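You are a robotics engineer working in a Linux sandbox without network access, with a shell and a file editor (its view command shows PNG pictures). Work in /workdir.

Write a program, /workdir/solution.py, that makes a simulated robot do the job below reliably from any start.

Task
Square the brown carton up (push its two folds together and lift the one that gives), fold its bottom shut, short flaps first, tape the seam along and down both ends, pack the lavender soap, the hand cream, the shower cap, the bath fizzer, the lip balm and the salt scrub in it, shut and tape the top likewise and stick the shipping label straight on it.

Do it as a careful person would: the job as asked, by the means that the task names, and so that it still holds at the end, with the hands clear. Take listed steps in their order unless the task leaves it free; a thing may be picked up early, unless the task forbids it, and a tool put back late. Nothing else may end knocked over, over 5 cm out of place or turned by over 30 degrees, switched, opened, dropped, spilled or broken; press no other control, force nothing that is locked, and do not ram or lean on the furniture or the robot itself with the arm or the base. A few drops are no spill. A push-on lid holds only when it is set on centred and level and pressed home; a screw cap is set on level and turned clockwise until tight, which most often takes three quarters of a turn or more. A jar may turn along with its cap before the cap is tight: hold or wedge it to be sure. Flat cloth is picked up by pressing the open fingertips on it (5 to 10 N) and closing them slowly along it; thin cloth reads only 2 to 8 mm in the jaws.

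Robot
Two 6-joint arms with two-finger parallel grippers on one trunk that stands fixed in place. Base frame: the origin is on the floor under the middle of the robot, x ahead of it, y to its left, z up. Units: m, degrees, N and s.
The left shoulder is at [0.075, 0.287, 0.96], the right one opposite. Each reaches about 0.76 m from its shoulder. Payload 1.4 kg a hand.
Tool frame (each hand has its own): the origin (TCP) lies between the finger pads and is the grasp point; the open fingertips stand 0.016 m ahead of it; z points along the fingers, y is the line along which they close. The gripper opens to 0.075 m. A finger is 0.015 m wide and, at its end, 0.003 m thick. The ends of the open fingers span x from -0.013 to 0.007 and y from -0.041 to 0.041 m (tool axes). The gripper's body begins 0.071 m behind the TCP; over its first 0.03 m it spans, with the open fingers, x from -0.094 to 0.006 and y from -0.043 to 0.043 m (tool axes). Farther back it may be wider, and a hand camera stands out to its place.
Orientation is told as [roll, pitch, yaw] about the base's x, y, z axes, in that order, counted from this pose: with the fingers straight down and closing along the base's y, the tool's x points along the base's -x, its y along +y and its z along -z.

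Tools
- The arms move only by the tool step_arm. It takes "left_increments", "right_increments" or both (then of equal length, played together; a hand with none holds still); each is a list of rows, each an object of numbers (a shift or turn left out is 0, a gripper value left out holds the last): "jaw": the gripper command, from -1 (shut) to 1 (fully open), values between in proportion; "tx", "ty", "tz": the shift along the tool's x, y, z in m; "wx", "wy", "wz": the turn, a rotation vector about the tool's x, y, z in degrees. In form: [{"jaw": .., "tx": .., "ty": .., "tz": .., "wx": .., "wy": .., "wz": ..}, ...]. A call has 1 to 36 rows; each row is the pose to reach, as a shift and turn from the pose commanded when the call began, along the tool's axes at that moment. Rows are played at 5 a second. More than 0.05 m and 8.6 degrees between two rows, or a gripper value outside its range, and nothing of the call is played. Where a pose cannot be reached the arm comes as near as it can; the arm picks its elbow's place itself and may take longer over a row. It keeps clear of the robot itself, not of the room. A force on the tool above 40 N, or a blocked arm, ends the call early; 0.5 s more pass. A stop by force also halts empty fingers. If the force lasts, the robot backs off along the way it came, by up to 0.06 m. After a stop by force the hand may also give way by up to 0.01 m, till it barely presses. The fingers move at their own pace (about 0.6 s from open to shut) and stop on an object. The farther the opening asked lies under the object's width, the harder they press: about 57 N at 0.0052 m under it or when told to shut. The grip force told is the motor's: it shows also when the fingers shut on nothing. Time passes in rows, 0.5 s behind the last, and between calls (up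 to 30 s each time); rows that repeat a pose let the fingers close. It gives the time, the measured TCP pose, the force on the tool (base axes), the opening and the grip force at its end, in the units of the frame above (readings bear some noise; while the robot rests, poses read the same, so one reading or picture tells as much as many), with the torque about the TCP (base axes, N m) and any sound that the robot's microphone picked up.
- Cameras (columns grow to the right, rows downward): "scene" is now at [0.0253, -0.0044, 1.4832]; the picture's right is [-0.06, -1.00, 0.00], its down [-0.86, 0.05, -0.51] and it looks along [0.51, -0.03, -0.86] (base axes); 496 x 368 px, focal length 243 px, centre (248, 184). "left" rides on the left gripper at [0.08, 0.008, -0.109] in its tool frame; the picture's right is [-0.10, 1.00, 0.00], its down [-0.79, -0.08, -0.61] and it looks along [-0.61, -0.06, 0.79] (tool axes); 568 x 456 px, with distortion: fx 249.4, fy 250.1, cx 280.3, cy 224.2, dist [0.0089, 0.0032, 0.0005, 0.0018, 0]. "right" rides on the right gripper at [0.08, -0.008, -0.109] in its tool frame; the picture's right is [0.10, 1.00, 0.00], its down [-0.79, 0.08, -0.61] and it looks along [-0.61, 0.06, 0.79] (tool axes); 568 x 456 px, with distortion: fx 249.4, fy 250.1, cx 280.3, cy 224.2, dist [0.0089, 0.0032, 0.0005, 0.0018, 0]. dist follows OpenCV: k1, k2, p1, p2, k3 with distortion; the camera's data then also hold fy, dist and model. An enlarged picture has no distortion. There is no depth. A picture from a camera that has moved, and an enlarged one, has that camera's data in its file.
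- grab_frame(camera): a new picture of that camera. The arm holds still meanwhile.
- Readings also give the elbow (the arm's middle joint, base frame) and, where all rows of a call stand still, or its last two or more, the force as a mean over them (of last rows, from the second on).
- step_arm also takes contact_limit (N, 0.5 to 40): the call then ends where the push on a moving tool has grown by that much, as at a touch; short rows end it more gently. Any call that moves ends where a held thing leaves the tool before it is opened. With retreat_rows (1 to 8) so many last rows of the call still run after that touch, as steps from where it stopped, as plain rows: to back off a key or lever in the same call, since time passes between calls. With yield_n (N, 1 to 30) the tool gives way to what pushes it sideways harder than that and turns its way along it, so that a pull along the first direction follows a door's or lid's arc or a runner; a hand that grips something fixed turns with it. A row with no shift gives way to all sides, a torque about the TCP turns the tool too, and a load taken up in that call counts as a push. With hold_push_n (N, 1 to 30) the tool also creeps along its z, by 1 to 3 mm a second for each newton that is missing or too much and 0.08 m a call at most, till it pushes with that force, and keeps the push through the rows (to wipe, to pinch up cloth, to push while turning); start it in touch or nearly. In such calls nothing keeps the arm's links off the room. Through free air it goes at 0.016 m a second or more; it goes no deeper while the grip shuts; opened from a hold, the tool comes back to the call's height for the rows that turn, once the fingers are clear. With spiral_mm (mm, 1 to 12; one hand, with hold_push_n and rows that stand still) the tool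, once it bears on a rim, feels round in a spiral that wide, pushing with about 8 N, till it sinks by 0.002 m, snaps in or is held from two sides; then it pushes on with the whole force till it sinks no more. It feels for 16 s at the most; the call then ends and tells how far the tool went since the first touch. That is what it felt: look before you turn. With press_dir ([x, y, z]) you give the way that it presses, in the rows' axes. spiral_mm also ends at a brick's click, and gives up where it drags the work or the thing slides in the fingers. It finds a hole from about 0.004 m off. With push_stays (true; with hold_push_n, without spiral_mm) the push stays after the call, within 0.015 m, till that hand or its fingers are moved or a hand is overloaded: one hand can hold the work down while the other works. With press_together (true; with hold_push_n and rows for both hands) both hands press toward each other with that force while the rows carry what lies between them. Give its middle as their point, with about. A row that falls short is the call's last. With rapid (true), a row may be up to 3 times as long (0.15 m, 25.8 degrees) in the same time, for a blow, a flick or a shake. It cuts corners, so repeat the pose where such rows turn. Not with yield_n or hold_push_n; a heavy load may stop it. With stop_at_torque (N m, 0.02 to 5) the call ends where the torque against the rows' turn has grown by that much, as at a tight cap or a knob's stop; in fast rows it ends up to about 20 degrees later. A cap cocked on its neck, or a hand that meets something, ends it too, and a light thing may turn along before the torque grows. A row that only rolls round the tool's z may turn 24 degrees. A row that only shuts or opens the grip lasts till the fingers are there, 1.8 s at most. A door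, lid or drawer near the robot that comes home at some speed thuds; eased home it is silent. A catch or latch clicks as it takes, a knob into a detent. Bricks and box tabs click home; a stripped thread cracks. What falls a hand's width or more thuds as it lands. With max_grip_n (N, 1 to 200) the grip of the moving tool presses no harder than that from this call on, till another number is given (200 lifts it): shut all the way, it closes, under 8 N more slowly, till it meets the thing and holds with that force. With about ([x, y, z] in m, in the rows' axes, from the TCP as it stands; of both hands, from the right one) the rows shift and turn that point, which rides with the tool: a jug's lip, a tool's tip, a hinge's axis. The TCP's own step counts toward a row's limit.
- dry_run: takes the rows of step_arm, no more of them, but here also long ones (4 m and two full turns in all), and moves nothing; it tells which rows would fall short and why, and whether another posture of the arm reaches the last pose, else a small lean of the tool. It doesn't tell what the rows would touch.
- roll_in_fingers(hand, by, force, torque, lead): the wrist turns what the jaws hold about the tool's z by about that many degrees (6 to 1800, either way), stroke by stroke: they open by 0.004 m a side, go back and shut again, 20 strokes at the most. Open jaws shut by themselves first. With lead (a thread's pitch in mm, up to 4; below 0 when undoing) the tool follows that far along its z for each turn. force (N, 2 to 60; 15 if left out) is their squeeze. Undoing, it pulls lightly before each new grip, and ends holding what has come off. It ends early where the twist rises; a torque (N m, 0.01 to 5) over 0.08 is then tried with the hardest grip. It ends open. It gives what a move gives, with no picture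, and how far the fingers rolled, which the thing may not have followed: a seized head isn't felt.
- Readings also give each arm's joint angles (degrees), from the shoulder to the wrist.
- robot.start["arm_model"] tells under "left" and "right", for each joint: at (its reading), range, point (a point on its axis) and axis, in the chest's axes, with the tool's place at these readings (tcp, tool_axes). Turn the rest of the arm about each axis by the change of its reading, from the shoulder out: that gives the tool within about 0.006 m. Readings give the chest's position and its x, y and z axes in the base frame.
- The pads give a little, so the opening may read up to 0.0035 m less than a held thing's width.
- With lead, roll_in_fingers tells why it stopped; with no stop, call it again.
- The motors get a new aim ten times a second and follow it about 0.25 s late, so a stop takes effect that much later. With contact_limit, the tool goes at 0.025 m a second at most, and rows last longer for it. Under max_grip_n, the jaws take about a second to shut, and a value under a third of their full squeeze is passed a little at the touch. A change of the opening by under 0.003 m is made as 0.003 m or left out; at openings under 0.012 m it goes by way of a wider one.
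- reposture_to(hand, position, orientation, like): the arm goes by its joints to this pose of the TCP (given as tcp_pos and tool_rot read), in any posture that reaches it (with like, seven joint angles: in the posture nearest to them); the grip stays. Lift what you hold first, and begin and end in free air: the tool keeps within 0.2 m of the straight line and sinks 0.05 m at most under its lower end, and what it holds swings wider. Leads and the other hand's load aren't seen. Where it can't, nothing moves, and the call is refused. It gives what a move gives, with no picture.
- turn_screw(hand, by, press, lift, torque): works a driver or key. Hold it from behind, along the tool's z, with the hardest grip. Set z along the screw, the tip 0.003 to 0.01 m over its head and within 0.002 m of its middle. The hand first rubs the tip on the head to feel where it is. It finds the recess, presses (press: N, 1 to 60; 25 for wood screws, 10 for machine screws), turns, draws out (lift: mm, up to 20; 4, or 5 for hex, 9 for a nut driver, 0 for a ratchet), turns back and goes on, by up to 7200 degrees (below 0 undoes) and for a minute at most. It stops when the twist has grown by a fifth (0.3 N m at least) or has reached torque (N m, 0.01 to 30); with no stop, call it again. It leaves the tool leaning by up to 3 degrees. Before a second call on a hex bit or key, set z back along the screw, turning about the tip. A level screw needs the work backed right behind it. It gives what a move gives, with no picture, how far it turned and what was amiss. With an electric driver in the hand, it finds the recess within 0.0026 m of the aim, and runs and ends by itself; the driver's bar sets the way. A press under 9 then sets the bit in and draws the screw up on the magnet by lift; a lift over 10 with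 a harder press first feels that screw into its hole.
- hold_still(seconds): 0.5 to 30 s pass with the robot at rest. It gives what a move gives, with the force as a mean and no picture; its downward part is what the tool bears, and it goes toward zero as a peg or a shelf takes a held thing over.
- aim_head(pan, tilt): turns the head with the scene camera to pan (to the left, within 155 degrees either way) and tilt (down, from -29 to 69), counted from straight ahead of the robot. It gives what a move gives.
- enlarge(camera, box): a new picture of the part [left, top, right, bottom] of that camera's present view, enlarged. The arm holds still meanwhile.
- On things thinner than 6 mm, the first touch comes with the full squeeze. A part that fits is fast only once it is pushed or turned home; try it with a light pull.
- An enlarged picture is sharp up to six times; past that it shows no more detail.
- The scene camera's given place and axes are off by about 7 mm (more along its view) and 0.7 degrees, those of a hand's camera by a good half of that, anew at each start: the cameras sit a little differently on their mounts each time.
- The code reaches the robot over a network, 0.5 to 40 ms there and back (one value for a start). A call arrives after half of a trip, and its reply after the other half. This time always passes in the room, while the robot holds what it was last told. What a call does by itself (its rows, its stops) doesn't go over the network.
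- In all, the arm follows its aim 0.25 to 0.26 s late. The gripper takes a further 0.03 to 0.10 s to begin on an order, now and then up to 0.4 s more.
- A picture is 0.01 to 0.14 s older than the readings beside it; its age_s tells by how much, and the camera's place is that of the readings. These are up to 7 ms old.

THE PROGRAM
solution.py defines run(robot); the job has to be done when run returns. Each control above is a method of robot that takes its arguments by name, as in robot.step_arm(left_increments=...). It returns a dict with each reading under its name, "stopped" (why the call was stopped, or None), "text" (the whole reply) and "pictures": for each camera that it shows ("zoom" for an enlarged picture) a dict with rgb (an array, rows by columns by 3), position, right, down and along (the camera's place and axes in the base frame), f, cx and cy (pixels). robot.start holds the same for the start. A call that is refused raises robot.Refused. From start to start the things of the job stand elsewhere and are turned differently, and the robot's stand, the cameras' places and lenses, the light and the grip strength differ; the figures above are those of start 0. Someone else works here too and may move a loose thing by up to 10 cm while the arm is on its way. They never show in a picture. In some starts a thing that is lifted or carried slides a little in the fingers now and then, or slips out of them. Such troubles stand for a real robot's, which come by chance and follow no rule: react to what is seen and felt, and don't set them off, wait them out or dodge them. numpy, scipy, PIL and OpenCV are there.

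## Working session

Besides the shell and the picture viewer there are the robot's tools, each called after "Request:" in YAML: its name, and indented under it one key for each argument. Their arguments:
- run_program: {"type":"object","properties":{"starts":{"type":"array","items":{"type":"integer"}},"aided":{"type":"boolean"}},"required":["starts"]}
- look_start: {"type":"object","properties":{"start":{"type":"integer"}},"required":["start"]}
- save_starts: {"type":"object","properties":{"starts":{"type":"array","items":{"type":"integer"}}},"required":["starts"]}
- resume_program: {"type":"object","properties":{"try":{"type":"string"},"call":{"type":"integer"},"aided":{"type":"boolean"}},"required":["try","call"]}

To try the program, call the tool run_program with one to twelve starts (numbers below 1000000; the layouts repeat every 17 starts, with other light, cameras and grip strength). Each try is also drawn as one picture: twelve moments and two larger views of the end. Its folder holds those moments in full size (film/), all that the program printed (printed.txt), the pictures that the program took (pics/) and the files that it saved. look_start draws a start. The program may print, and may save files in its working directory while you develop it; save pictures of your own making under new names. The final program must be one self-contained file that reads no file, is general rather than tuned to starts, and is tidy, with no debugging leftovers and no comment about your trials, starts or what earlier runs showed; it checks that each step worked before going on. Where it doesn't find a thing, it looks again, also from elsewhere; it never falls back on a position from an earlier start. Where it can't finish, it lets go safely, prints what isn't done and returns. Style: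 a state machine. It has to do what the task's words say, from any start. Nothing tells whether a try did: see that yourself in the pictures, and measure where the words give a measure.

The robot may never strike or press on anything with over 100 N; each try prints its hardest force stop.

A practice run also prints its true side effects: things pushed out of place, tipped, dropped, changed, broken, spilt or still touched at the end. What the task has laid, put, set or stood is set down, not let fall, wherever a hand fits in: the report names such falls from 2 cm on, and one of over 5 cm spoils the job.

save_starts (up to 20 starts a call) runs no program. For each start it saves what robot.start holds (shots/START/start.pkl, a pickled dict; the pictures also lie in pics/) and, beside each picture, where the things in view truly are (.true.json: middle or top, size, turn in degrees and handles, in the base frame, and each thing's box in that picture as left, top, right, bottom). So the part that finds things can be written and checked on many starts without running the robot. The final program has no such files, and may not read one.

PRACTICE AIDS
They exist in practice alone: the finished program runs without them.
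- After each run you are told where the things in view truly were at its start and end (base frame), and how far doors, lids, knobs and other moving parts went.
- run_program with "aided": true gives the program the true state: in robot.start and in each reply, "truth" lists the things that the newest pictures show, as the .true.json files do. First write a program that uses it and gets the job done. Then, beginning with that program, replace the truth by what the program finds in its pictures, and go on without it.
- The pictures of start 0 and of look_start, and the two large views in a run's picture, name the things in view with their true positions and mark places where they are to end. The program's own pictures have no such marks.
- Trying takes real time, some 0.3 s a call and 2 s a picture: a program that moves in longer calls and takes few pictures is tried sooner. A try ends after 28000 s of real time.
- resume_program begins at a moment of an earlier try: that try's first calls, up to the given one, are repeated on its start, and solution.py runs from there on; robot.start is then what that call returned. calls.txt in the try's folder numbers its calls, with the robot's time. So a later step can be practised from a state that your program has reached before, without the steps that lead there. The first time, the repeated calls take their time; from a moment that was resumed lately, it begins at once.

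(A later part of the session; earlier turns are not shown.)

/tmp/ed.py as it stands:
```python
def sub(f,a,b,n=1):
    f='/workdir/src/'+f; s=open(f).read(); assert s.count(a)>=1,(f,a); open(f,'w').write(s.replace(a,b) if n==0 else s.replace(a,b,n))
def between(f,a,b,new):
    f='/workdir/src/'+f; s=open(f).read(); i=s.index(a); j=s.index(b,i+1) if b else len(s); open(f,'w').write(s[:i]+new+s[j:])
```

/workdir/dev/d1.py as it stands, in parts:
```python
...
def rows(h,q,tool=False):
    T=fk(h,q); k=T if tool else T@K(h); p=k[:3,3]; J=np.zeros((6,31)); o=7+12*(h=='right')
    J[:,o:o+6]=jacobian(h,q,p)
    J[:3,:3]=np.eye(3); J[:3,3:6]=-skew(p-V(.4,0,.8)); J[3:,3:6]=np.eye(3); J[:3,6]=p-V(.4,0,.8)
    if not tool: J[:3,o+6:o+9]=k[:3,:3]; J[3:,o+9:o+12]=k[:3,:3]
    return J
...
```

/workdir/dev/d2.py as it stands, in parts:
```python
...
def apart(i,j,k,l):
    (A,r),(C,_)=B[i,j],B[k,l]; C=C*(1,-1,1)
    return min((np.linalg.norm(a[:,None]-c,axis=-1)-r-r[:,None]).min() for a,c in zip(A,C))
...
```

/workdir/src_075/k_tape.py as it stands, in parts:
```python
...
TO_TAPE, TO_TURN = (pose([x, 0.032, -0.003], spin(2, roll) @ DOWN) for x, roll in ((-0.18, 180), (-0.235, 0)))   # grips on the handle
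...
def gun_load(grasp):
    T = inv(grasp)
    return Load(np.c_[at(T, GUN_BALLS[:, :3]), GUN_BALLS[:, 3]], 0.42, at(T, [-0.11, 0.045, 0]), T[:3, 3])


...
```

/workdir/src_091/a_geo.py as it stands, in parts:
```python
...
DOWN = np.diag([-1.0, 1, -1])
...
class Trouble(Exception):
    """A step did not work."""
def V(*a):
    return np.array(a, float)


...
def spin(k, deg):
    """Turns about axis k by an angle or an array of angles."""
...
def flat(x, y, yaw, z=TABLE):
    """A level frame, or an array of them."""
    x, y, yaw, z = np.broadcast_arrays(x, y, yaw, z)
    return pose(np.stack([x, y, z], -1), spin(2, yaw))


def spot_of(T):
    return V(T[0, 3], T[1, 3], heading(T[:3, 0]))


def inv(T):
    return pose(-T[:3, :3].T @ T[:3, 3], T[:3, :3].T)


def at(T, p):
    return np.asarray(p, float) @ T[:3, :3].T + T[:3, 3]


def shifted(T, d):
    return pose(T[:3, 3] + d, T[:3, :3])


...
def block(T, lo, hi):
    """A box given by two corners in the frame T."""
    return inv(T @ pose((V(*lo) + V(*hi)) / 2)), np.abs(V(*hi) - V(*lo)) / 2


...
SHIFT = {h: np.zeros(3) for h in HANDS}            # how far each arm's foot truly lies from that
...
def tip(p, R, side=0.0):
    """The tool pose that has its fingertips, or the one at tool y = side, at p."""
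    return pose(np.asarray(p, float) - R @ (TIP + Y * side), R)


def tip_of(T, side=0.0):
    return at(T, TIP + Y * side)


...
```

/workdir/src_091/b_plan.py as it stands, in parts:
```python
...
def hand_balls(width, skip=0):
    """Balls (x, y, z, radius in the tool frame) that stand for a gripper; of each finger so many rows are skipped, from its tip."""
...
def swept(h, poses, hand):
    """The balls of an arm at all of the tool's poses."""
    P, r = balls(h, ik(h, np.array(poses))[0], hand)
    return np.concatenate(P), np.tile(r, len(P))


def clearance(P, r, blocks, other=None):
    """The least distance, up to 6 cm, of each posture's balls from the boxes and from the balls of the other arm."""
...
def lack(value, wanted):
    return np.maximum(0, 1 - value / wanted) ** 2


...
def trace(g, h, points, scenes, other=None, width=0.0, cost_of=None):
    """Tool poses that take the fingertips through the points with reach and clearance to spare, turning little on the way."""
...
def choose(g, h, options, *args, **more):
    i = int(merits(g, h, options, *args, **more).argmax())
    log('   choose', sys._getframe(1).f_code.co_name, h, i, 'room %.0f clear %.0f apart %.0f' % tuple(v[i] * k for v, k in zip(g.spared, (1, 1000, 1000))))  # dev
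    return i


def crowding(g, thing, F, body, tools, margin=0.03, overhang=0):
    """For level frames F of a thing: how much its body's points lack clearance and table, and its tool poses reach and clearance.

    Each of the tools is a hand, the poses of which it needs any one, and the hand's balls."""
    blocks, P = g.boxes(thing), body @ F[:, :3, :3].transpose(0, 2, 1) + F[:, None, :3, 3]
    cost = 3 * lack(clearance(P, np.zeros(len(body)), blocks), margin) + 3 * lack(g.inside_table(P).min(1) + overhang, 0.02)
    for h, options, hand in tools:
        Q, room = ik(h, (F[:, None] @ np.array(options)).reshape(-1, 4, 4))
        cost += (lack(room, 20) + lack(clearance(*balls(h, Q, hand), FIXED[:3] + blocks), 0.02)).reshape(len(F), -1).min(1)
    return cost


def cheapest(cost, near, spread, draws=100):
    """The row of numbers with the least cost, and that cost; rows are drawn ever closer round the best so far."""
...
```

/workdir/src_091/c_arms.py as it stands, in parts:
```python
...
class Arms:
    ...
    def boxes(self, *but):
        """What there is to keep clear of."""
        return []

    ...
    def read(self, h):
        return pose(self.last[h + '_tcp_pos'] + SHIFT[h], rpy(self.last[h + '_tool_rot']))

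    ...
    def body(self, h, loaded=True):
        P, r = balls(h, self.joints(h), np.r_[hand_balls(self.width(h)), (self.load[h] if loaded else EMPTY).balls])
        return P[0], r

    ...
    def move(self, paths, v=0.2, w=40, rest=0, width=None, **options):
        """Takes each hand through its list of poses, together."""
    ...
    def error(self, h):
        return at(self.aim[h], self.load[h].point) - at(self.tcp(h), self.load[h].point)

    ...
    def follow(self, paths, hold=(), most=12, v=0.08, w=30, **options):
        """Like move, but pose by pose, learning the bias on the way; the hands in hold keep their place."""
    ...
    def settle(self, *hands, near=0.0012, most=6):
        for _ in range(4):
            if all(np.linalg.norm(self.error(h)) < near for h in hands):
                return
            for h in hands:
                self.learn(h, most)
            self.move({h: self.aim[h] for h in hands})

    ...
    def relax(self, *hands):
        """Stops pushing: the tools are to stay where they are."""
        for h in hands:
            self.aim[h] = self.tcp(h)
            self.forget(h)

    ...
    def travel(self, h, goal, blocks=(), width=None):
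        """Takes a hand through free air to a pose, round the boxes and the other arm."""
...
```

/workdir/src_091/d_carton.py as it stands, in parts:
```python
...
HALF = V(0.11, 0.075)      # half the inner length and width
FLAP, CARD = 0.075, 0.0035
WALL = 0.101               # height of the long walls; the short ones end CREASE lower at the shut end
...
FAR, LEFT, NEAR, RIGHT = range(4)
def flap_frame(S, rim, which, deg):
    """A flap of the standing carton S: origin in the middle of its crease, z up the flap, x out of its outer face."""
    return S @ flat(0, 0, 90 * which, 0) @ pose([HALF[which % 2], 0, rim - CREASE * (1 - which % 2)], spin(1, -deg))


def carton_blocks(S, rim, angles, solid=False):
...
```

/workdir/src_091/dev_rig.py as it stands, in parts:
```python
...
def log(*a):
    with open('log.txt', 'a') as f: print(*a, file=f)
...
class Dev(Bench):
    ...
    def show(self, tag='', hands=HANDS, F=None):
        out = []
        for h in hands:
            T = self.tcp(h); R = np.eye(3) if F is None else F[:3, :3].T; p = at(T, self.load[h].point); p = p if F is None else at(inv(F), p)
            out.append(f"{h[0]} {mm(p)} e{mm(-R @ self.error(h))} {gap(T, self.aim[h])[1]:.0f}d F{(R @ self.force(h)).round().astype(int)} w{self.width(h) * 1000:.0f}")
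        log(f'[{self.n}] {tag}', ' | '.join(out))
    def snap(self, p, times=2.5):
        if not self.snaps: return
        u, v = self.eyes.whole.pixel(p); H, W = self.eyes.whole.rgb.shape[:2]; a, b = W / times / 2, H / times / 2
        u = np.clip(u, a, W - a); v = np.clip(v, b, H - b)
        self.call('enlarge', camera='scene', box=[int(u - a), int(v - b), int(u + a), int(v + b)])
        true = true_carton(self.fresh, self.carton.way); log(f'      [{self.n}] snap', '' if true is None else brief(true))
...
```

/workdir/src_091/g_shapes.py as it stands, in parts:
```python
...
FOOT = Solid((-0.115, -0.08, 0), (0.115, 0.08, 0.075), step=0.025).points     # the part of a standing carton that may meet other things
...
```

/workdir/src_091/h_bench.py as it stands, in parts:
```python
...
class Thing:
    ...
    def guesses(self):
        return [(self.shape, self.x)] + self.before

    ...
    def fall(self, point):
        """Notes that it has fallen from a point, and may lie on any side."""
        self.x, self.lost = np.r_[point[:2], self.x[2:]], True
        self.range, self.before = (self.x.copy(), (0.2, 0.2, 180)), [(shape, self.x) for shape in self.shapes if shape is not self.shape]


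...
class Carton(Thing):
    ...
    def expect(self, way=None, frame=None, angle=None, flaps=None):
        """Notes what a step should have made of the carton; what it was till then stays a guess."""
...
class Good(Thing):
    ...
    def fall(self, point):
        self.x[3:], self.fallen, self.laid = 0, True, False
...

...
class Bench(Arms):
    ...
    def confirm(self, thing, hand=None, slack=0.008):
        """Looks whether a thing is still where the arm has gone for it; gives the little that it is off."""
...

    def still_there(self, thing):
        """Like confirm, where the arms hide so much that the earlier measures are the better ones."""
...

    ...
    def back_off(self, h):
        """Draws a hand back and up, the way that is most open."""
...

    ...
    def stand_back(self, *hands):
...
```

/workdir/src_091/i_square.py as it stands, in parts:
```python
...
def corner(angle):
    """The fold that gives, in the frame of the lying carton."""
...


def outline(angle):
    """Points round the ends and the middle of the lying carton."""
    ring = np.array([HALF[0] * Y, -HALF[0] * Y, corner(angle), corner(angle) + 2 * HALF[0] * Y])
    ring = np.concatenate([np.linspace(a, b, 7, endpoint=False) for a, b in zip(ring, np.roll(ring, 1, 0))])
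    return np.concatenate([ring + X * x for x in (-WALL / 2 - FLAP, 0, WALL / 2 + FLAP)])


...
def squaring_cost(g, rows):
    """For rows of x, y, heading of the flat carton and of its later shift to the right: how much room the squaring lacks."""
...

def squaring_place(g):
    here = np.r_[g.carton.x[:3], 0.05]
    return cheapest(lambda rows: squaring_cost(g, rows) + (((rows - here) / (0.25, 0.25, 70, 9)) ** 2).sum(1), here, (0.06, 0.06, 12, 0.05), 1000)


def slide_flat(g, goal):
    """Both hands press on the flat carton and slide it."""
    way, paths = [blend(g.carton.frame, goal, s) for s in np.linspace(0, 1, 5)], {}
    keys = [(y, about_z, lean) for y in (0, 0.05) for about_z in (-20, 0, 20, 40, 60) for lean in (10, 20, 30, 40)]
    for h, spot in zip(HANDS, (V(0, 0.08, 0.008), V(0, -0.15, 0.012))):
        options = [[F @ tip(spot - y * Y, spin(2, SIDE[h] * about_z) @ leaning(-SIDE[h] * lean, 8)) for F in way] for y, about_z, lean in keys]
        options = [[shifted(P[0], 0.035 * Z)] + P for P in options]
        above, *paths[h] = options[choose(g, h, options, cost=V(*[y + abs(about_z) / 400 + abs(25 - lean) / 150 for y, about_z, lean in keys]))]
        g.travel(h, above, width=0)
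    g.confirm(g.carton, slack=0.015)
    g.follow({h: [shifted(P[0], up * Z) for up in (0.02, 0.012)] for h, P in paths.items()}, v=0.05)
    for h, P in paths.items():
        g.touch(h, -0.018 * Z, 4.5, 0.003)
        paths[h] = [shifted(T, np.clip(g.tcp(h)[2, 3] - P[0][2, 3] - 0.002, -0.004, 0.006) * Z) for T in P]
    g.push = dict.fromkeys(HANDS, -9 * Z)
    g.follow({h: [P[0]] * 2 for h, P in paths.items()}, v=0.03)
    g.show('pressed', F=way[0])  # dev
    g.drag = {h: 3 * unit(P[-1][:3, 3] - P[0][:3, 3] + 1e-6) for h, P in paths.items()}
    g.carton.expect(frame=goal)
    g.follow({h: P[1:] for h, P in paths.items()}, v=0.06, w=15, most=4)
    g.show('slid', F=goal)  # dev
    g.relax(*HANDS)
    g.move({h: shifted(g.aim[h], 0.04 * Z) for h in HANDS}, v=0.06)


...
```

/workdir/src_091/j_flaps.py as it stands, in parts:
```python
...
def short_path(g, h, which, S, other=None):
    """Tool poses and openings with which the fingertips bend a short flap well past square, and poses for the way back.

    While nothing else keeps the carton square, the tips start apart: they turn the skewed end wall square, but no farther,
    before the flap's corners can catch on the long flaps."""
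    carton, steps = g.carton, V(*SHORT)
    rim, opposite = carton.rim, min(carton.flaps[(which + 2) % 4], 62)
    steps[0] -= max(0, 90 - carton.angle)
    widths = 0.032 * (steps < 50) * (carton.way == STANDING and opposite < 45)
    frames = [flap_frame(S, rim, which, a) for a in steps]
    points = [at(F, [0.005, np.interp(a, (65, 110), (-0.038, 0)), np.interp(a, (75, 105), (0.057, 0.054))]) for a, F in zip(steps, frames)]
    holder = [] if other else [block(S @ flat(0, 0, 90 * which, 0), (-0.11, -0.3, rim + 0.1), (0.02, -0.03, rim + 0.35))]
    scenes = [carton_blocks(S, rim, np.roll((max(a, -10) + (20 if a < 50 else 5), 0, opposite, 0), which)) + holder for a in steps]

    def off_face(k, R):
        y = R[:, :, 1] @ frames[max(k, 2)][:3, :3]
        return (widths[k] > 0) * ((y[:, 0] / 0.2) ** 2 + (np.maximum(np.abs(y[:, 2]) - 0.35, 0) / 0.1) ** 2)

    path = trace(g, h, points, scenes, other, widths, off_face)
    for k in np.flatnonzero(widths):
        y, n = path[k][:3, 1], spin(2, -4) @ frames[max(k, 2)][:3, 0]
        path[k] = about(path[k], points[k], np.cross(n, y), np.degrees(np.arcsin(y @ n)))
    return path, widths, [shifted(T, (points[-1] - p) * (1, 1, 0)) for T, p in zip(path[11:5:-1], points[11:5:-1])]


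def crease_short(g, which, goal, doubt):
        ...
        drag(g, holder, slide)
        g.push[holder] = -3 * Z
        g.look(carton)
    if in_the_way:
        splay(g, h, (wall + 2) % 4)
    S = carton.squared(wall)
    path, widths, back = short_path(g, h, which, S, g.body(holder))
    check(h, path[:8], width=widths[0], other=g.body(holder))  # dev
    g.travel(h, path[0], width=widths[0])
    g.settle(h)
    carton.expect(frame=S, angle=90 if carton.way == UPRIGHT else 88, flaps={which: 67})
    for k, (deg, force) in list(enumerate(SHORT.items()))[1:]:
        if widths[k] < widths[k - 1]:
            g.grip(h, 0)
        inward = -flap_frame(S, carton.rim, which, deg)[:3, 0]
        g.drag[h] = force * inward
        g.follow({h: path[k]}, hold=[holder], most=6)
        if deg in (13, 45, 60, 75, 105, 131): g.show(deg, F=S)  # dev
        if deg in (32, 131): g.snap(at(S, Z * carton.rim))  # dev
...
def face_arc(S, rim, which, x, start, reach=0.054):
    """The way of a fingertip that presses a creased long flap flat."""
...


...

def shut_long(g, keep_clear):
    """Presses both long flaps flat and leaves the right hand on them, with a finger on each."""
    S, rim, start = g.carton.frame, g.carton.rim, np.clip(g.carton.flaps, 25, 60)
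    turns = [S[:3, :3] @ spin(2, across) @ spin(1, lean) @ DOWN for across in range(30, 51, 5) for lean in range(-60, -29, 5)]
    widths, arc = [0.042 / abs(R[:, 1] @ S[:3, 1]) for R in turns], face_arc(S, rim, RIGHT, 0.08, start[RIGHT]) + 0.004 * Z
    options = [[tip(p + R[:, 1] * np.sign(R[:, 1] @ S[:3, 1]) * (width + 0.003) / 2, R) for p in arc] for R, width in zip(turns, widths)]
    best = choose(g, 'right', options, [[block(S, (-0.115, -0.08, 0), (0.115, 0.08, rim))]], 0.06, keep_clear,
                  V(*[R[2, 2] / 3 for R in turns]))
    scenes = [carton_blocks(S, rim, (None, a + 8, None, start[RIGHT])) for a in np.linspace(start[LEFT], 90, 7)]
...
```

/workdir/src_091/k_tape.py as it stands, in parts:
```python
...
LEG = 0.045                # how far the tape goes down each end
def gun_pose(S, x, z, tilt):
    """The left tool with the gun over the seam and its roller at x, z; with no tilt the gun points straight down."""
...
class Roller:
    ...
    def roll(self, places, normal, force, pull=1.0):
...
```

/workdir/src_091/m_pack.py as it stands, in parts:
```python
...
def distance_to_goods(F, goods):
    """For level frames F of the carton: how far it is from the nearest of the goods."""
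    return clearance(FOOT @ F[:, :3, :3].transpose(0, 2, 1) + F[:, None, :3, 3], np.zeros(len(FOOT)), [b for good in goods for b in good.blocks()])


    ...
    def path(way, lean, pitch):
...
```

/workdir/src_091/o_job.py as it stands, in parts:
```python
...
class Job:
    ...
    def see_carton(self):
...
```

```bash
cd /workdir/src; cp /workdir/dev/ed.py /tmp/ed.py; cat > /tmp/e1.py <<'E'
exec(open('/tmp/ed.py').read())
# 1. the way of the flat carton
sub('i_square.py','''    ring = np.array([HALF[0] * Y, -HALF[0] * Y, corner(angle), corner(angle) + 2 * HALF[0] * Y])
    ring = np.concatenate([np.linspace(a, b, 7, endpoint=False) for a, b in zip(ring, np.roll(ring, 1, 0))])
    return np.concatenate([ring + X * x for x in (-WALL / 2 - FLAP, 0, WALL / 2 + FLAP)])
''','''    folds, xs = np.array([HALF[0] * Y, -HALF[0] * Y, corner(angle), corner(angle) + 2 * HALF[0] * Y]), np.linspace(-1, 1, 9) * (WALL / 2 + FLAP)
    ring = np.concatenate([np.linspace(a, b, 7, endpoint=False) for a, b in zip(folds, np.roll(folds, 1, 0))])
    return np.concatenate([ring + X * x for x in xs[[0, -1]]] + [folds + X * x for x in xs[1:-1]])
''')
sub('i_square.py','"""Points round the ends and the middle of the lying carton."""','"""Points round the ends and along the folds of the lying carton."""')
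between('i_square.py','def squaring_place(g):','def slide_flat','''def squaring_place(g):
    """Where the flat carton is best squared up, of the places to which it can be slid past the other things."""
    here, blocks, edge = np.r_[g.carton.x[:3], 0.05], g.boxes(g.carton), outline(2)

    def gaps(rows):
        return clearance(placed(flat(*rows.T[:3]), edge), np.zeros(len(edge)), blocks)

    def cost(rows):
        on_the_way = np.min([gaps(here + share * (rows - here)) for share in (0.25, 0.5, 0.75)], 0)
        return squaring_cost(g, rows) + 6 * lack(on_the_way + spare, 0.02) + (((rows - here) / (0.25, 0.25, 70, 9)) ** 2).sum(1)

    spare = max(0, 0.02 - gaps(here[None])[0])
    return cheapest(cost, here, (0.06, 0.06, 12, 0.05), 1000)


''')
sub('a_geo.py','def shifted(T, d):','''def placed(F, P):
    """The points P in each of the frames F."""
    return P @ F[:, :3, :3].transpose(0, 2, 1) + F[:, None, :3, 3]


def shifted(T, d):''')
sub('b_plan.py',"g.boxes(thing), body @ F[:, :3, :3].transpose(0, 2, 1) + F[:, None, :3, 3]","g.boxes(thing), placed(F, body)")
sub('m_pack.py',"clearance(FOOT @ F[:, :3, :3].transpose(0, 2, 1) + F[:, None, :3, 3], ","clearance(placed(F, FOOT), ")
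# 2. approach to a short flap
sub('j_flaps.py','''    steps[0] -= max(0, 90 - carton.angle)
''','''    steps[0] = min(steps[0], carton.flaps[which] - 16) - max(0, 90 - carton.angle)
''')
sub('j_flaps.py','''    g.travel(h, path[0], width=widths[0])
    g.settle(h)
''','''    starts = [[shifted(path[0], out * flap_frame(S, carton.rim, which, 0)[:3, 0])] for out in (0.025, 0.017, 0.009, 0)]
    start = starts[choose(g, h, starts, [carton.blocks()], widths[0], g.body(holder), np.linspace(0, 0.9, 4))][0]
    g.travel(h, start, width=widths[0])
    g.follow({h: [start, path[0]]}, most=6)
    g.settle(h)
''')
# 3. shutting the long flaps
between('j_flaps.py','def shut_long(g, keep_clear):',None,'') if 0 else None
s=open('j_flaps.py').read(); i=s.index('def shut_long(g, keep_clear):')
open('j_flaps.py','w').write(s[:i]+'''def astride_seam(g, start, keep_clear):
    """The right tool's way to press its long flap flat, which ends with a finger on each long flap, and the opening for it."""
    S, rim = g.carton.frame, g.carton.rim
    turns = [S[:3, :3] @ spin(2, across) @ spin(1, lean) @ DOWN for across in range(30, 56, 5) for lean in range(-65, -29, 5)]
    widths, arc = [0.042 / abs(R[:, 1] @ S[:3, 1]) for R in turns], face_arc(S, rim, RIGHT, 0.08, start) + 0.004 * Z
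    options = [[tip(p + R[:, 1] * np.sign(R[:, 1] @ S[:3, 1]) * (width + 0.003) / 2, R) for p in arc] for R, width in zip(turns, widths)]
    best = choose(g, 'right', options, [[block(S, (-0.115, -0.08, 0), (0.115, 0.08, rim))]], 0.06, keep_clear, V(*[R[2, 2] / 3 for R in turns]))
    log('   astride', 30 + 5 * (best // 8), -65 + 5 * (best % 8))  # dev
    return options[best], widths[best]


def press_flat(g, h, path, force):
    g.settle(h)
    g.move({h: path[1:]}, v=0.05)
    g.push[h] = -force * Z
    g.follow({h: path[-1:] * 2})
    g.show('shut', F=g.carton.frame); g.snap(tip_of(path[-1]))  # dev


def shut_long(g, keep_clear):
    """Presses both long flaps flat and leaves the right hand on them. The left hand's push keeps the carton from turning meanwhile."""
    carton = g.carton
    S, rim, start = carton.frame, carton.rim, np.clip(carton.flaps, 25, 60)
    right, width = astride_seam(g, start[RIGHT], keep_clear)
    scenes = [carton_blocks(S, rim, (None, a + 8, None, start[RIGHT])) for a in np.linspace(start[LEFT], 90, 7)]
    left = trace(g, 'left', face_arc(S, rim, LEFT, -0.035, start[LEFT]), scenes, swept('right', right[-1:], hand_balls(width)))
    g.travel('left', left[0], width=0)
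    g.still_there(carton)
    press_flat(g, 'left', left, 16)
    sprung, carton.x[4:7] = carton.guesses(), 90
    sprung = [(carton.shape, np.r_[carton.x[:4], 80, 54, 80, 54, carton.x[8:]])]
    moved = g.confirm(carton, slack=0.02)
    g.travel('right', moved @ right[0], width=width)
    g.settle('right')
    g.move({'right': [moved @ T for T in right[1:]]}, v=0.05)
    g.push = {'left': -6 * Z, 'right': -17 * Z}
    g.follow({'right': [moved @ right[-1]] * 2}, hold=['left'])
''')
E
cat /tmp/ed.py
```

```text
def sub(f,a,b,n=1):
    f='/workdir/src/'+f; s=open(f).read(); assert s.count(a)>=1,(f,a); open(f,'w').write(s.replace(a,b) if n==0 else s.replace(a,b,n))
def between(f,a,b,new):
    f='/workdir/src/'+f; s=open(f).read(); i=s.index(a); j=s.index(b,i+1) if b else len(s); open(f,'w').write(s[:i]+new+s[j:])
```

```bash
cd /workdir; for f in runs/08[2-9]*/log.txt; do awk -v f=$f '/^== tape/{t=1;next} t&&/see carton/{print f, $0; t=2; next} t==2&&/snap/{print "        after left", $0; t=0}' $f; done | grep -A1 "true" | cut -c6-170 | awk '{$2=""; print}' | head -70
```

```text
084_start18/log.txt  see carton: 433 26 33 88 89 47 83 35 r0.77 n199 | true 431 27 34 89 87 45 86 35
after  [344] snap 433 25 35 88 90 90 90 35
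084_start18/log.txt  see carton: 436 22 35 89 91 55 88 54 r0.77 n182 | true 436 23 35 89 88 53 88 53
after  [394] snap 437 21 35 89 90 90 90 53
084_start18/log.txt  see carton: 420 14 34 90 88 47 84 39 r0.72 n161 | true 418 13 34 89 87 45 87 39
after  [889] snap 418 13 34 89 90 90 90 39
084_start25/log.txt  see carton: 417 37 31 88 89 46 81 34 r0.76 n207 | true 414 35 31 90 87 44 86 34
after  [340] snap 421 27 32 89 90 90 90 34
084_start31/log.txt  see carton: 431 59 32 87 90 48 86 33 r0.73 n327 | true 428 59 32 89 88 45 87 33
after  [306] snap 438 52 34 88 90 90 90 33
084_start31/log.txt  see carton: 439 41 36 88 93 57 89 53 r0.76 n166 | true 436 42 36 88 88 53 88 53
after  [404] snap 441 39 37 88 90 90 90 53
084_start31/log.txt  see carton: 440 16 18 90 87 50 83 40 r0.71 n200 | true 438 17 18 90 87 48 88 40
after  [881] snap 439 16 18 90 90 90 90 40
084_start31/log.txt  see carton: 437 15 18 90 37 -3 80 53 r0.50 n363 | true 436 15 18 90 90 90 90 90
084_start31/log.txt  see carton: 437 15 18 90 37 -3 78 54 r0.51 n738 (256) (263) | true 436 15 18 90 90 90 90 90
after  [999] snap 436 15 18 90 90 90 90 90
084_start31/log.txt  see carton: 453 27 18 90 38 -2 78 14 r0.43 n298 | true 452 27 17 90 90 90 90 90
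084_start31/log.txt  see carton: 453 27 18 90 38 -2 78 14 r0.45 n596 (178) (179) | true 452 27 17 90 90 90 90 90
after  [1094] snap 452 27 17 90 90 90 90 90
084_start33/log.txt  see carton: 427 22 35 88 90 49 86 38 r0.75 n241 | true 424 22 34 89 87 45 86 38
after  [328] snap 432 16 36 89 90 90 90 38
084_start33/log.txt  see carton: 420 14 35 90 88 50 51 39 r0.63 n224 | true 419 14 34 90 87 45 87 40
after  [771] snap 419 14 34 90 90 90 90 40
088_start31/log.txt  see carton: 435 42 23 90 88 51 83 41 r0.78 n122 | true 432 42 23 89 87 48 87 40
after  [892] snap 432 42 23 89 90 90 90 40
089_start17/log.txt  see carton: 419 14 30 88 89 48 83 36 r0.70 n237 | true 417 14 30 89 87 45 86 36
after  [316] snap 424 7 31 89 90 90 90 36
089_start17/log.txt  see carton: 426 12 32 87 90 55 87 53 r0.73 n214 | true 423 11 32 89 88 53 88 53
after  [367] snap 431 3 33 89 90 90 90 53
089_start17/log.txt  see carton: 435 55 35 86 89 44 87 52 r0.73 n306 | true 433 55 35 88 88 42 89 52
after  [453] snap 440 47 36 87 90 90 90 52
089_start17/log.txt  see carton: 417 7 35 90 87 48 81 35 r0.68 n249 | true 416 7 34 90 86 45 87 35
after  [1002] snap 422 0 37 90 90 90 90 35
089_start19/log.txt  see carton: 396 69 30 89 86 44 80 33 r0.71 n322 | true 395 70 30 90 86 41 86 34
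after  [345] snap 399 67 32 89 90 90 90 34
089_start19/log.txt  see carton: 404 80 35 90 86 49 77 40 r0.73 n97 | true 404 81 35 90 87 46 87 40
after  [791] snap 404 81 35 90 90 90 90 40
089_start23/log.txt  see carton: 406 21 31 88 89 48 86 32 r0.78 n174 | true 404 20 31 89 88 46 87 32
after  [297] snap 409 4 38 88 90 90 90 32
```

```bash
cd /workdir/src; python3 - <<'E'
s=open('/tmp/e1.py').read()
i=s.index("between('j_flaps.py','def shut_long(g, keep_clear):',None,'') if 0")
open('/tmp/e1.py','w').write(s[:i]+'''between('j_flaps.py','def shut_long(g, keep_clear):',None,\'\'\'def astride_seam(g, start, keep_clear):
    """The right tool's way to press its long flap flat, which ends with a finger on each long flap, and the opening for it."""
    S, rim = g.carton.frame, g.carton.rim
    turns = [S[:3, :3] @ spin(2, across) @ spin(1, lean) @ DOWN for across in range(30, 56, 5) for lean in range(-65, -29, 5)]
    widths, arc = [0.042 / abs(R[:, 1] @ S[:3, 1]) for R in turns], face_arc(S, rim, RIGHT, 0.08, start) + 0.004 * Z
    options = [[tip(p + R[:, 1] * np.sign(R[:, 1] @ S[:3, 1]) * (width + 0.003) / 2, R) for p in arc] for R, width in zip(turns, widths)]
    best = choose(g, 'right', options, [[block(S, (-0.115, -0.08, 0), (0.115, 0.08, rim))]], 0.06, keep_clear, V(*[R[2, 2] / 3 for R in turns]))
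    log('   astride', 30 + 5 * (best // 8), -65 + 5 * (best % 8))  # dev
    return options[best], widths[best]


def shut_long(g, keep_clear):
    """Presses both long flaps flat and leaves the right hand on them. The light carton gives way a little to the left hand's stroke;
    for the right one's it is held down."""
    carton = g.carton
    S, rim, start = carton.frame, carton.rim, np.clip(carton.flaps, 25, 60)
    right, width = astride_seam(g, start[RIGHT], keep_clear)
    scenes = [carton_blocks(S, rim, (None, a + 8, None, start[RIGHT])) for a in np.linspace(start[LEFT], 90, 7)]
    left = trace(g, 'left', face_arc(S, rim, LEFT, -0.035, start[LEFT]), scenes, swept('right', right[-1:], hand_balls(width)))

    def press(h, path, pushes):
        g.settle(h)
        g.move({h: path[1:]}, v=0.05)
        g.push.update(pushes)
        g.follow({h: path[-1:] * 2}, hold=pushes)
        g.show('shut', F=carton.frame); g.snap(at(S, Z * rim))  # dev

    g.travel('left', left[0], width=0)
    g.still_there(carton)
    press('left', left, {'left': -16 * Z})
    carton.x = np.r_[spot_of(S @ flat(0, -0.006, 2, 0)), carton.angle, 90, 90, 90, carton.x[7:]]
    g.confirm(carton, slack=0.02)
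    right = [carton.frame @ inv(S) @ T for T in right]
    g.travel('right', right[0], width=width)
    press('right', right, {'left': -7 * Z, 'right': -19 * Z})
    if g.error('right')[2] < -0.007 or np.linalg.norm(g.error('left')) > 0.014:
        raise Trouble('the long flaps do not lie flat')
    g.relax('left')
    carton.x[4:8] = 90
    g.back_off('left')
    g.follow({'right': right[-1:] * 2})
    g.stand_back('left')
    g.confirm(carton, slack=0.018)
    carton.x[4:8] = 85, 54, 85, 54
    carton.expect(flaps=dict.fromkeys(range(4), 90))

\'\'\')
sub('o_job.py',\'\'\'        g, carton, hand = self.g, self.g.carton, np.r_[hand_balls(0.02), gun_load(TO_TAPE).balls]
        shut_long(g, swept('left', [gun_pose(carton.frame, x, carton.rim + z, 0) for x, z in ((-0.145, -LEG), (-0.125, 0.02), (-0.075, 0.015))], hand))
\'\'\',\'\'\'        g, carton = self.g, self.g.carton
        shut_long(g, room_to_tape(carton))
\'\'\')
sub('o_job.py',\'\'\'        carton.taped.add(carton.way)
        self.see_carton()\'\'\',\'\'\'        carton.taped.add(carton.way)
        carton.before = []
        self.see_carton()\'\'\')
sub('k_tape.py','def closing_place(g, rim):',\'\'\'def room_to_tape(carton):
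    """The balls of the left arm as it begins to tape: where they are, and where the robot takes them to be when it keeps its arms apart."""
    poses = [gun_pose(carton.frame, x, carton.rim + z, 0) for x, z in ((-0.145, -LEG), (-0.125, 0.02), (-0.075, 0.015))]
    P, r = swept('left', poses, np.r_[hand_balls(0.02), gun_load(TO_TAPE).balls])
    return np.r_[P, P + SHIFT['right'] - SHIFT['left']], np.r_[r, r]


def closing_place(g, rim):\'\'\')
sub('h_bench.py',\'\'\'            if thing in self.goods:
                thing.fall(thing.x)
\'\'\',\'\'\'            thing.range = thing.x.copy(), (0.18, 0.18, 50)
            if thing in self.goods:
                thing.fall(thing.x)
\'\'\')
''')
E
python3 /tmp/e1.py && diff -r ../src_091 . -x __pycache__ | head -250 | grep -c . ; tail -45 j_flaps.py; cat x7.py x3.py all.sh mk.sh 2>/dev/null || cat ../all.sh ../mk.sh
```

```text
153
    """The right tool's way to press its long flap flat, which ends with a finger on each long flap, and the opening for it."""
    S, rim = g.carton.frame, g.carton.rim
    turns = [S[:3, :3] @ spin(2, across) @ spin(1, lean) @ DOWN for across in range(30, 56, 5) for lean in range(-65, -29, 5)]
    widths, arc = [0.042 / abs(R[:, 1] @ S[:3, 1]) for R in turns], face_arc(S, rim, RIGHT, 0.08, start) + 0.004 * Z
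    options = [[tip(p + R[:, 1] * np.sign(R[:, 1] @ S[:3, 1]) * (width + 0.003) / 2, R) for p in arc] for R, width in zip(turns, widths)]
    best = choose(g, 'right', options, [[block(S, (-0.115, -0.08, 0), (0.115, 0.08, rim))]], 0.06, keep_clear, V(*[R[2, 2] / 3 for R in turns]))
    log('   astride', 30 + 5 * (best // 8), -65 + 5 * (best % 8))  # dev
    return options[best], widths[best]


def shut_long(g, keep_clear):
    """Presses both long flaps flat and leaves the right hand on them. The light carton gives way a little to the left hand's stroke;
    for the right one's it is held down."""
    carton = g.carton
    S, rim, start = carton.frame, carton.rim, np.clip(carton.flaps, 25, 60)
    right, width = astride_seam(g, start[RIGHT], keep_clear)
    scenes = [carton_blocks(S, rim, (None, a + 8, None, start[RIGHT])) for a in np.linspace(start[LEFT], 90, 7)]
    left = trace(g, 'left', face_arc(S, rim, LEFT, -0.035, start[LEFT]), scenes, swept('right', right[-1:], hand_balls(width)))

    def press(h, path, pushes):
        g.settle(h)
        g.move({h: path[1:]}, v=0.05)
        g.push.update(pushes)
        g.follow({h: path[-1:] * 2}, hold=pushes)
        g.show('shut', F=carton.frame); g.snap(at(S, Z * rim))  # dev

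    g.travel('left', left[0], width=0)
    g.still_there(carton)
    press('left', left, {'left': -16 * Z})
    carton.x = np.r_[spot_of(S @ flat(0, -0.006, 2, 0)), carton.angle, 90, 90, 90, carton.x[7:]]
    g.confirm(carton, slack=0.02)
    right = [carton.frame @ inv(S) @ T for T in right]
    g.travel('right', right[0], width=width)
    press('right', right, {'left': -7 * Z, 'right': -19 * Z})
    if g.error('right')[2] < -0.007 or np.linalg.norm(g.error('left')) > 0.014:
        raise Trouble('the long flaps do not lie flat')
    g.relax('left')
    carton.x[4:8] = 90
    g.back_off('left')
    g.follow({'right': right[-1:] * 2})
    g.stand_back('left')
    g.confirm(carton, slack=0.018)
    carton.x[4:8] = 85, 54, 85, 54
    carton.expect(flaps=dict.fromkeys(range(4), 90))

RESUME = [("084_start25", 613), ("084_start31", 873)]
def trial(g, job):
    g.strict = False; job.TRIES = 3; g.stop_at = ('near_flap', 'peel')
    for t in g.goods:
        if t.name == 'lip balm': t.fallen = True; t.x[4:] = 0
    job.run()
def trial(g, job):
    g.strict = False; job.TRIES = 3
    job.run()
#!/bin/bash
cd /workdir/src; export OMP_NUM_THREADS=1 OPENBLAS_NUM_THREADS=1
(timeout 570 python3 fake.py ${1:-0,1,2,3,4,5,6,7} $3 > /tmp/a.txt 2>&1 &  timeout 570 python3 fake.py ${2:-8,9,10,11,12,13,14,15,16} $3 > /tmp/b.txt 2>&1; wait); cat /tmp/a.txt /tmp/b.txt | grep -v -E 'job is done|^Trouble' | sed -e 's/«[^»]*»//g' -e 's/ robot [0-9]*s cpu [0-9]*s//' | cut -c1-200
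#!/bin/bash
cd /workdir/src; cat [a-z]_*.py dev_rig.py "$@" > /workdir/solution.py; python3 -c "import ast;ast.parse(open('/workdir/solution.py').read())"
```

```bash
cd /workdir/src; sed -n 1,76p fake.py; cd /workdir; time ./src/all.sh 15,6,4,0 2,3,10,12 2>&1 || time ./all.sh 15,6,4,0 2,3,10,12
```

```text
exec(open('/workdir/src/lib.py').read())
LAY = pickle.load(open('/workdir/dev/lay2.pkl', 'rb'))
import re
LINES = {}
for f_ in sorted(glob.glob('/workdir/src/[a-z]_*.py'))[::-1]:
    ls = open(f_).read().split('\n')
    for n_ in re.findall(r'def (\w+)', '\n'.join(ls)): LINES[n_] = lambda n, ls=ls: ls[n - 1].strip()[2:42] if n <= len(ls) else ''
class FakeRobot:
    class Refused(Exception): pass
    start = {'t': 0}
class Fake(Dev):
    snaps = False
    def __init__(self, k, verbose=False):
        self.w = dict.fromkeys(HANDS, .075); self.P = dict(PARK); self.notes = []; self.state = ''; self.k = k; self.t = 0
        Eyes.__init__ = lambda s, g: None; Dev.__init__(self, FakeRobot); self.sent = dict(PARK); self.aim = dict(PARK)
        L = LAY[k]; self.carton.x[:3] = L['carton'][:3]
        for t, n in ((self.gun, 'gun'), (self.feeder, 'feeder'), (self.tray, 'tray'), (self.leaflet, 'leaflet')): t.x = V(*L[n][:3])
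        self.gun.x = spot_of(flat(*self.gun.x) @ pose(ROLL))
        G = pickle.load(open('/workdir/dev/goods.pkl', 'rb'))[k]
        for t in self.goods: t.x = V(*G[t.name], 0, 0, 0)
        self.things = self.everything() + self.goods; self.edge = V(np.clip(L['leaflet'][0] - .58, .19, .27), self.gun.x[1] + .075, TRAY.points(self.tray.x[None])[0][0, :, 1].min())
        for t in self.things: t.lost = False
        self.eyes.mount = {h: pose([.08, .008 * s, -.109], axes([-.61, -.06 * s, .79], x=V(-.1 * s, 1, 0))) for h, s in SIDE.items()}; self.eyes.hand = lambda h: log('   cam', mm(at(inv(self.carton.frame), (self.P[h] @ self.eyes.mount[h])[:3, 3])))
    def read(self, h): return self.P[h]
    def tcp(self, h): return self.P[h]
    def joints(self, h): return ik(h, self.P[h])[0]
    def command(self, h, T): return T
    def learn(self, *a): pass
    def width(self, h): return self.w[h]
    def force(self, h): return self.push[h]
    def look(self, thing, hand=None, hidden=False): thing.before = []
    def enter(self, job, state):
        self.flush(); self.state = state + ('^' if self.carton.way == UPRIGHT else ''); self.worst = {}; log('==', self.state, brief(self.carton.x))
        if state in self.stop_at: raise SystemExit
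    def flush(self):
        if self.state:
            bad = [f'{k} {v[0]:.0f}@{v[1]}' for k, v in self.worst.items() if v[0] < {'room': 3, 'clear': 4, 'apart': 15}[k.split()[1]]]
            if bad: self.notes.append(f'{self.state}: ' + ', '.join(bad))
    def show(self, *a, **k): pass
    def touch(self, h, way, force=3, step=0): self.P[h] = self.aim[h] = self.sent[h] = shifted(self.aim[h], Z * max(way[2] * .75, TABLE - tip_of(self.aim[h])[2])); return False
    def send(self, rows, width, options):
        f = sys._getframe(1)
        while f.f_code.co_name in ('send', 'move', '<genexpr>', 'follow', 'swing', 'grip', 'settle', 'roll', 'hover', 'press', 'land', 'step_down'): f = f.f_back
        where = f'{f.f_code.co_name}:{f.f_back.f_code.co_name}' if f.f_code.co_name == 'travel' else f.f_code.co_name
        for h in width:
            self.w[h] = width[h] or {'pinch': .0035, 'stand_up': .0035, 'grip_gun': .018, 'pick': self.goods and self.goods[0].size[1]}.get(where, 0)
        self.t += .5 + .2 * len(next(iter(rows.values())))
        for h, R in rows.items(): self.P[h] = self.sent[h] = self.aim[h] = R[-1][0]
        for h, R in rows.items():
            Q, room = ik(h, np.array([T for T, _ in R])); b = balls(h, Q, np.r_[hand_balls(self.w[h]), self.load[h].balls])
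            but = [self.carton] + {'take_gun': [self.gun], 'grip_gun': [self.gun], 'put_back': [self.gun], 'pick': self.goods[:1] + [self.tray], 'peel_label': [self.feeder]}.get(where, [])
            vals = [('room', room.min(), ''), ('apart', 1000 * clearance(*b, [], self.body(OTHER[h])).min() if len(rows) == 1 else 1000 * clearance(b[0][-1:], b[1], [], self.body(OTHER[h])).min(), '')]
            vals += [('clear', 1000 * clearance(*b, t.blocks()).min(), '/' + t.name) for t in self.things if t not in but] + [('clear', 1000 * clearance(*b, FIXED[:3]).min(), '/robot')]
            for n, v, tag in vals: self.worst[h[0] + ' ' + n] = min(self.worst.get(h[0] + ' ' + n, (99, '')), (v, where + tag + ' «' + LINES.get(f.f_code.co_name, lambda n: '')(f.f_lineno) + '»'))
        self.heard += 'rip' + 'snap' * ('whole' in f.f_locals)
        if self.load['left'].mass > .4 and 'left' in rows: self.high = max(getattr(self, 'high', 0), max(at(T, self.load['left'].middle)[2] for T, _ in rows['left']))
def tape_holds(g):
    S = g.carton.frame; g.look_from('left', at(S, (.1135, 0, g.carton.rim - .014)), S[:3, :3] @ V(-1, 0, -0.7), 0.2); return True
def gun_seat(g): return np.eye(4)
def find_label(g, F, reach): return F if reach[2] > 10 else None
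def dry(k, verbose=False, stop=()):
    global log
    log = print if verbose else lambda *a: LOG.append(' '.join(map(str, a))); LOG.clear()
    g = Fake(k); g.stop_at = stop; job = Job(g); job.done |= {'calibrate', 'survey'}; job.gun_home = g.gun.x; t0 = time.time()
    try: job.run()
    except SystemExit: pass
    g.flush(); places = [l for l in LOG if l.startswith(('== square', '== overbend', '== far_flap', '== pack', 'TROUBLE'))]
    print(f'--- {k} robot {g.t:.0f}s cpu {time.time() - t0:.0f}s high {getattr(g, "high", 0):.2f}', *dict.fromkeys(' '.join(l.split()[1:5]) if l[0] == '=' else l for l in places), sep=' | ')
    for n in dict.fromkeys(g.notes): print('   ', n)
    return g
LOG = []
if os.environ.get('DOUBT'):
    cs_ = crease_short
    def crease_short(g, which, goal, doubt): cs_(g, which, goal, 5)
if __name__ == '__main__':
    for k in sys.argv[1].split(','): dry(int(k), 'v' in sys.argv[2:], sys.argv[2:])
--- 15 high 1.08 | square 351 205 13 | overbend 380 73 13 | far_flap 422 57 37 | pack^ 313 42 17 | far_flap^ 422 57 37
    tip_over: l clear 4@travel:carry/label feeder 
    pack^: r clear 3@pick/bath fizzer 
--- 6 high 1.08 | square 423 96 -2 | overbend 423 96 -2 | far_flap 427 7 34 | pack^ 398 -42 32 | far_flap^ 427 7 34
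    tape: l apart 9@tape 
--- 4 high 1.08 | square 354 79 14 | overbend 383 -37 14 | far_flap 390 20 32 | pack^ 364 -6 30 | far_flap^ 408 -5 31
--- 0 high 1.08 | square 417 179 0 | overbend 417 104 0 | far_flap 429 12 34 | pack^ 399 -44 31 | far_flap^ 429 12 34
    near_flap: l apart 10@crease_short , r apart 10@crease_short 
    right_flap: l apart 15@leave 
    tape: l apart 9@tape 
--- 2 high 1.08 | square 410 233 -1 | overbend 409 113 -1 | far_flap 381 54 33 | pack^ 332 21 30 | far_flap^ 403 66 34
--- 3 high 1.08 | square 375 196 19 | overbend 408 96 19 | far_flap 375 77 33 | pack^ 313 43 18 | far_flap^ 406 84 37
--- 10 high 1.08 | square 378 137 14 | overbend 389 93 14 | far_flap 390 20 32 | pack^ 363 -6 31 | far_flap^ 407 15 33
--- 12 high 1.08 | square 396 197 4 | overbend 402 107 4 | far_flap 396 60 33 | pack^ 356 13 12 | far_flap^ 407 70 36
real	1m42.163s
user	3m12.380s
sys	0m5.901s
```

```bash
cd /workdir; cat /tmp/a.txt | cut -c1-250; mv src src_new; cp -r src_091 src; cd src; (python3 fake.py 0 tip_over & python3 fake.py 6 tip_over; wait) | cut -c1-250; cd ..; rm -r src; mv src_new src; cd src; python3 fake.py 0 v tip_over | sed -n '/near_flap/,$p' | cut -c1-200
```

```text
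The job is done.
--- 15 robot 866s cpu 25s high 1.08 | square 351 205 13 | overbend 380 73 13 | far_flap 422 57 37 | pack^ 313 42 17 | far_flap^ 422 57 37
    tip_over: l clear 4@travel:carry/label feeder «lf.swing({h: way}, width=None if width i»
    pack^: r clear 3@pick/bath fizzer «grip('right', 0, rows=7, force=good.sque»
The job is done.
--- 6 robot 832s cpu 23s high 1.08 | square 423 96 -2 | overbend 423 96 -2 | far_flap 427 7 34 | pack^ 398 -42 32 | far_flap^ 427 7 34
    tape: l apart 9@tape «n.roll([(x, top, np.interp(x, (-0.062, 0»
The job is done.
--- 4 robot 836s cpu 25s high 1.08 | square 354 79 14 | overbend 383 -37 14 | far_flap 390 20 32 | pack^ 364 -6 30 | far_flap^ 408 -5 31
The job is done.
--- 0 robot 836s cpu 24s high 1.08 | square 417 179 0 | overbend 417 104 0 | far_flap 429 12 34 | pack^ 399 -44 31 | far_flap^ 429 12 34
    near_flap: l apart 10@crease_short «follow({h: path[k]}, hold=[holder], most», r apart 10@crease_short «follow({h: path[k]}, hold=[holder], most»
    right_flap: l apart 15@leave «move({'left': options[choose(g, 'left', »
    tape: l apart 9@tape «n.roll([(x, top, np.interp(x, (-0.062, 0»
--- 6 robot 326s cpu 11s high 1.08 | square 423 96 -2 | overbend 423 96 -2 | far_flap 427 7 34
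--- 0 robot 331s cpu 12s high 1.08 | square 429 155 7 | overbend 440 66 7 | far_flap 429 12 34
    near_flap: l apart 10@crease_short «follow({h: path[k]}, hold=[holder], most», r apart 10@crease_short «follow({h: path[k]}, hold=[holder], most»
    right_flap: l apart 15@leave «move({'left': options[choose(g, 'left', »
== near_flap 443 21 34 77 0 0 0 0
   trace right 2.1 50/40 56/25 58/21 59/20 59/17 60/15 59/14 57/11 53/18 52/14 49/15 58/12 53/11 40/9
   choose pinch left 5 room 28 clear 60 apart -3
   pinch (np.float64(-0.085), -40, -90)
   choose off_flap left 6 room 18 clear 60 apart 60
   trace right 6.4 30/32 23/17 25/22 26/22 27/17 28/14 29/13 30/15 32/17 46/15 53/14 61/11 59/7 50/5
   check  right room [31. 24. 26. 28. 29. 30. 32. 31.] apart [60 50 42 36 30 24 16 10]
   choose crease_short right 0 room 27 clear 32 apart 60
   choose off_flap left 6 room 19 clear 60 apart 60
== far_flap 429 12 34 88 0 0 67 0
   trace left 1.2 21/22 22/13 23/14 25/17 26/19 28/22 30/25 33/24 21/17 26/16 18/13 18/9 21/13 22/13
   choose pinch right 74 room 42 clear 60 apart 59
   pinch (np.float64(-0.07), 30, 90)
   choose off_flap right 6 room 33 clear 60 apart 60
   trace left 0.9 21/22 23/13 24/14 25/17 26/19 28/22 30/25 33/24 20/16 25/20 31/13 19/18 21/13 22/13
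   check  left room [21. 23. 24. 25. 26. 28. 30. 33.] apart [60 60 60 60 60 60 60 60]
   choose crease_short left 0 room 17 clear 31 apart 60
   choose off_flap right 6 room 33 clear 60 apart 60
== right_flap 427 11 34 88 67 0 67 0
   choose plan_edge right 68 room 9 clear 15 apart 13
   choose leave left 2 room 20 clear -2 apart 15
== left_flap 427 11 34 88 80 0 80 32
   choose plan_edge left 359 room 26 clear 21 apart 60
== tape 427 11 34 88 80 42 80 32
   choose astride_seam right 33 room 27 clear 17 apart 30
   astride 50 -60
   trace left 0.0 47/44 48/40 49/36 49/31 49/26 48/21 47/15
   choose back_off left 8 room 49 clear 20 apart 41
   choose bring_gun left 0 room 32 clear 60 apart 60
   slip [0 0 0]
   choose holding_pose right 2790 room 40 clear 11 apart 60
   whole True
   choose look_from left 688 room 17 clear 34 apart 60
   cam [215 101 301]
== tip_over 430 6 36 88 90 90 90 90
--- 0 robot 333s cpu 10s high 1.08
    near_flap: l apart 10@crease_short «follow({h: path[k]}, hold=[holder], most», r apart 10@crease_short «follow({h: path[k]}, hold=[holder], most»
    right_flap: l apart 15@leave «move({'left': options[choose(g, 'left', »
    tape: l apart 9@tape «n.roll([(x, top, np.interp(x, (-0.062, 0»
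```

```bash
cd /workdir; sed -n 85,155p runs/089_start17/log.txt | grep -v snap | cut -c1-180 | grep -v "^\[" ; grep -h "choose pinch\|choose plan_edge right\|choose leave\|check " runs/091_*/log.txt | awk '{if($1=="choose") print $2,$3,"apart",$NF; else print "check",$2,"apart",$NF}' | tr -d ']' | sort -k1,2 -k4n | awk '{k=$1" "$2; a[k]=a[k]" "$4} END{for(k in a) print k, a[k]}'
```

```text
   choose off_flap right 6 room 21 clear 60 apart 60
      [174] see carton: 457 29 30 63 -1 2 2 -10 r0.64 n536 (261) (-10) | true 455 30 31 62 nan 1 -0 -9
== ready_gun call 174 t 201 cpu 29
   move gun 532 498 -8 -> 530 498 -55 2 1.13
      [176] see tape gun: 533 499 -7 r0.76 n154 | true 534 499 -7
      [187] see tape gun: 533 493 -54 r0.71 n149 | true 533 493 -54
== near_flap call 187 t 219 cpu 30
   trace right 2.1 45/45 54/26 56/22 58/20 59/17 60/15 60/16 61/14 61/19 60/19 58/17 56/12 56/11 43/10
   choose pinch left 9 room 22 clear 60 apart 9
   pinch (np.float64(-0.085), -30, -90)
   choose off_flap left 2 room 17 clear 60 apart 60
      [189] see carton: 457 30 30 63 -1 2 2 -9 r0.63 n481 | true 455 30 31 62 0 1 -0 -9
      [198] see carton: 406 7 34 74 -1 2 0 -11 r0.63 n452 (217) (29) | true 403 7 34 76 0 -0 nan -9
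   trace right 3.9 30/30 23/16 25/20 26/22 27/17 28/14 29/13 30/9 29/17 40/15 48/14 57/12 54/11 41/9
   check  right room [30. 24. 26. 27. 29. 30. 32. 33.] apart [60 60 59 51 43 35 25 15]
   choose off_flap left 5 room 16 clear 60 apart 60
      [223] see carton: 412 12 33 84 0 1 63 -11 r0.71 n502 (283) (260) | true 409 12 33 85 0 -0 66 -9
== far_flap call 223 t 267 cpu 38
   trace left 1.2 23/25 25/13 26/14 28/17 29/19 31/22 33/25 36/24 24/17 29/16 20/13 21/9 24/13 24/13
   choose pinch right 74 room 46 clear 60 apart 59
   pinch (np.float64(-0.07), 30, 90)
   choose off_flap right 6 room 38 clear 60 apart 60
      [225] see carton: 412 12 33 84 1 1 62 -11 r0.70 n479 | true 409 12 33 85 0 -0 66 -9
   trace left 0.8 27/24 28/13 29/14 31/16 32/19 34/22 36/25 22/30 25/16 30/20 36/14 24/18 26/14 27/13
   check  left room [27. 28. 29. 31. 32. 34. 36. 22.] apart [60 60 60 60 60 60 60 37]
   choose off_flap right 6 room 39 clear 60 apart 60
      [255] see carton: 415 10 31 87 66 -1 63 -8 r0.69 n484 (262) (245) | true 412 10 30 88 65 -1 66 -7
== right_flap call 255 t 306 cpu 43
   choose plan_edge right 418 room 10 clear 15 apart 23
      [258] see carton: 416 10 31 87 66 -1 63 -8 r0.69 n245 | true 412 10 30 88 65 -1 66 -7
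   choose leave left 2 room 17 clear -2 apart 23
      [285] see carton: 416 14 30 88 84 -1 85 40 r0.72 n442 (251) (235) | true 415 15 30 88 nan -1 88 40
== left_flap call 285 t 351 cpu 48
   choose plan_edge left 366 room 26 clear 19 apart 60
      [287] see carton: 416 14 30 88 84 -0 85 39 r0.72 n419 | true 415 15 30 88 84 -1 88 40
      [306] see carton: 419 13 30 88 89 48 83 36 r0.69 n412 (224) (211) | true 417 14 30 89 nan 45 86 36
== tape call 306 t 378 cpu 52
leave left  10 13 13 14 14 15 20 21 21 22 22 23 24 24 25 26 27 29 29 31 32 33 36
pinch left  -3 -3 -2 -1 1 2 2 13 13 18 20 22 30 31 31 32 36 38 39 39 39 39 44 60
plan_edge right  11 13 13 13 13 13 17 17 20 20 20 20 20 20 23 23 23 26 26 26 30 30 31
check left  32 33 34 35 36 37 37 39 39 40 40 41 41 42 42 43 43 43 44 44 45 45 60 60 60
pinch right  31 31 31 38 39 39 40 41 42 42 43 44 46 46 47 47 48 48 50 51 51 58 59 59 59
check right  7 7 8 8 21 23 24 26 31 32 33 33 33 34 35 35 35 37 38 38 40 41 42
```

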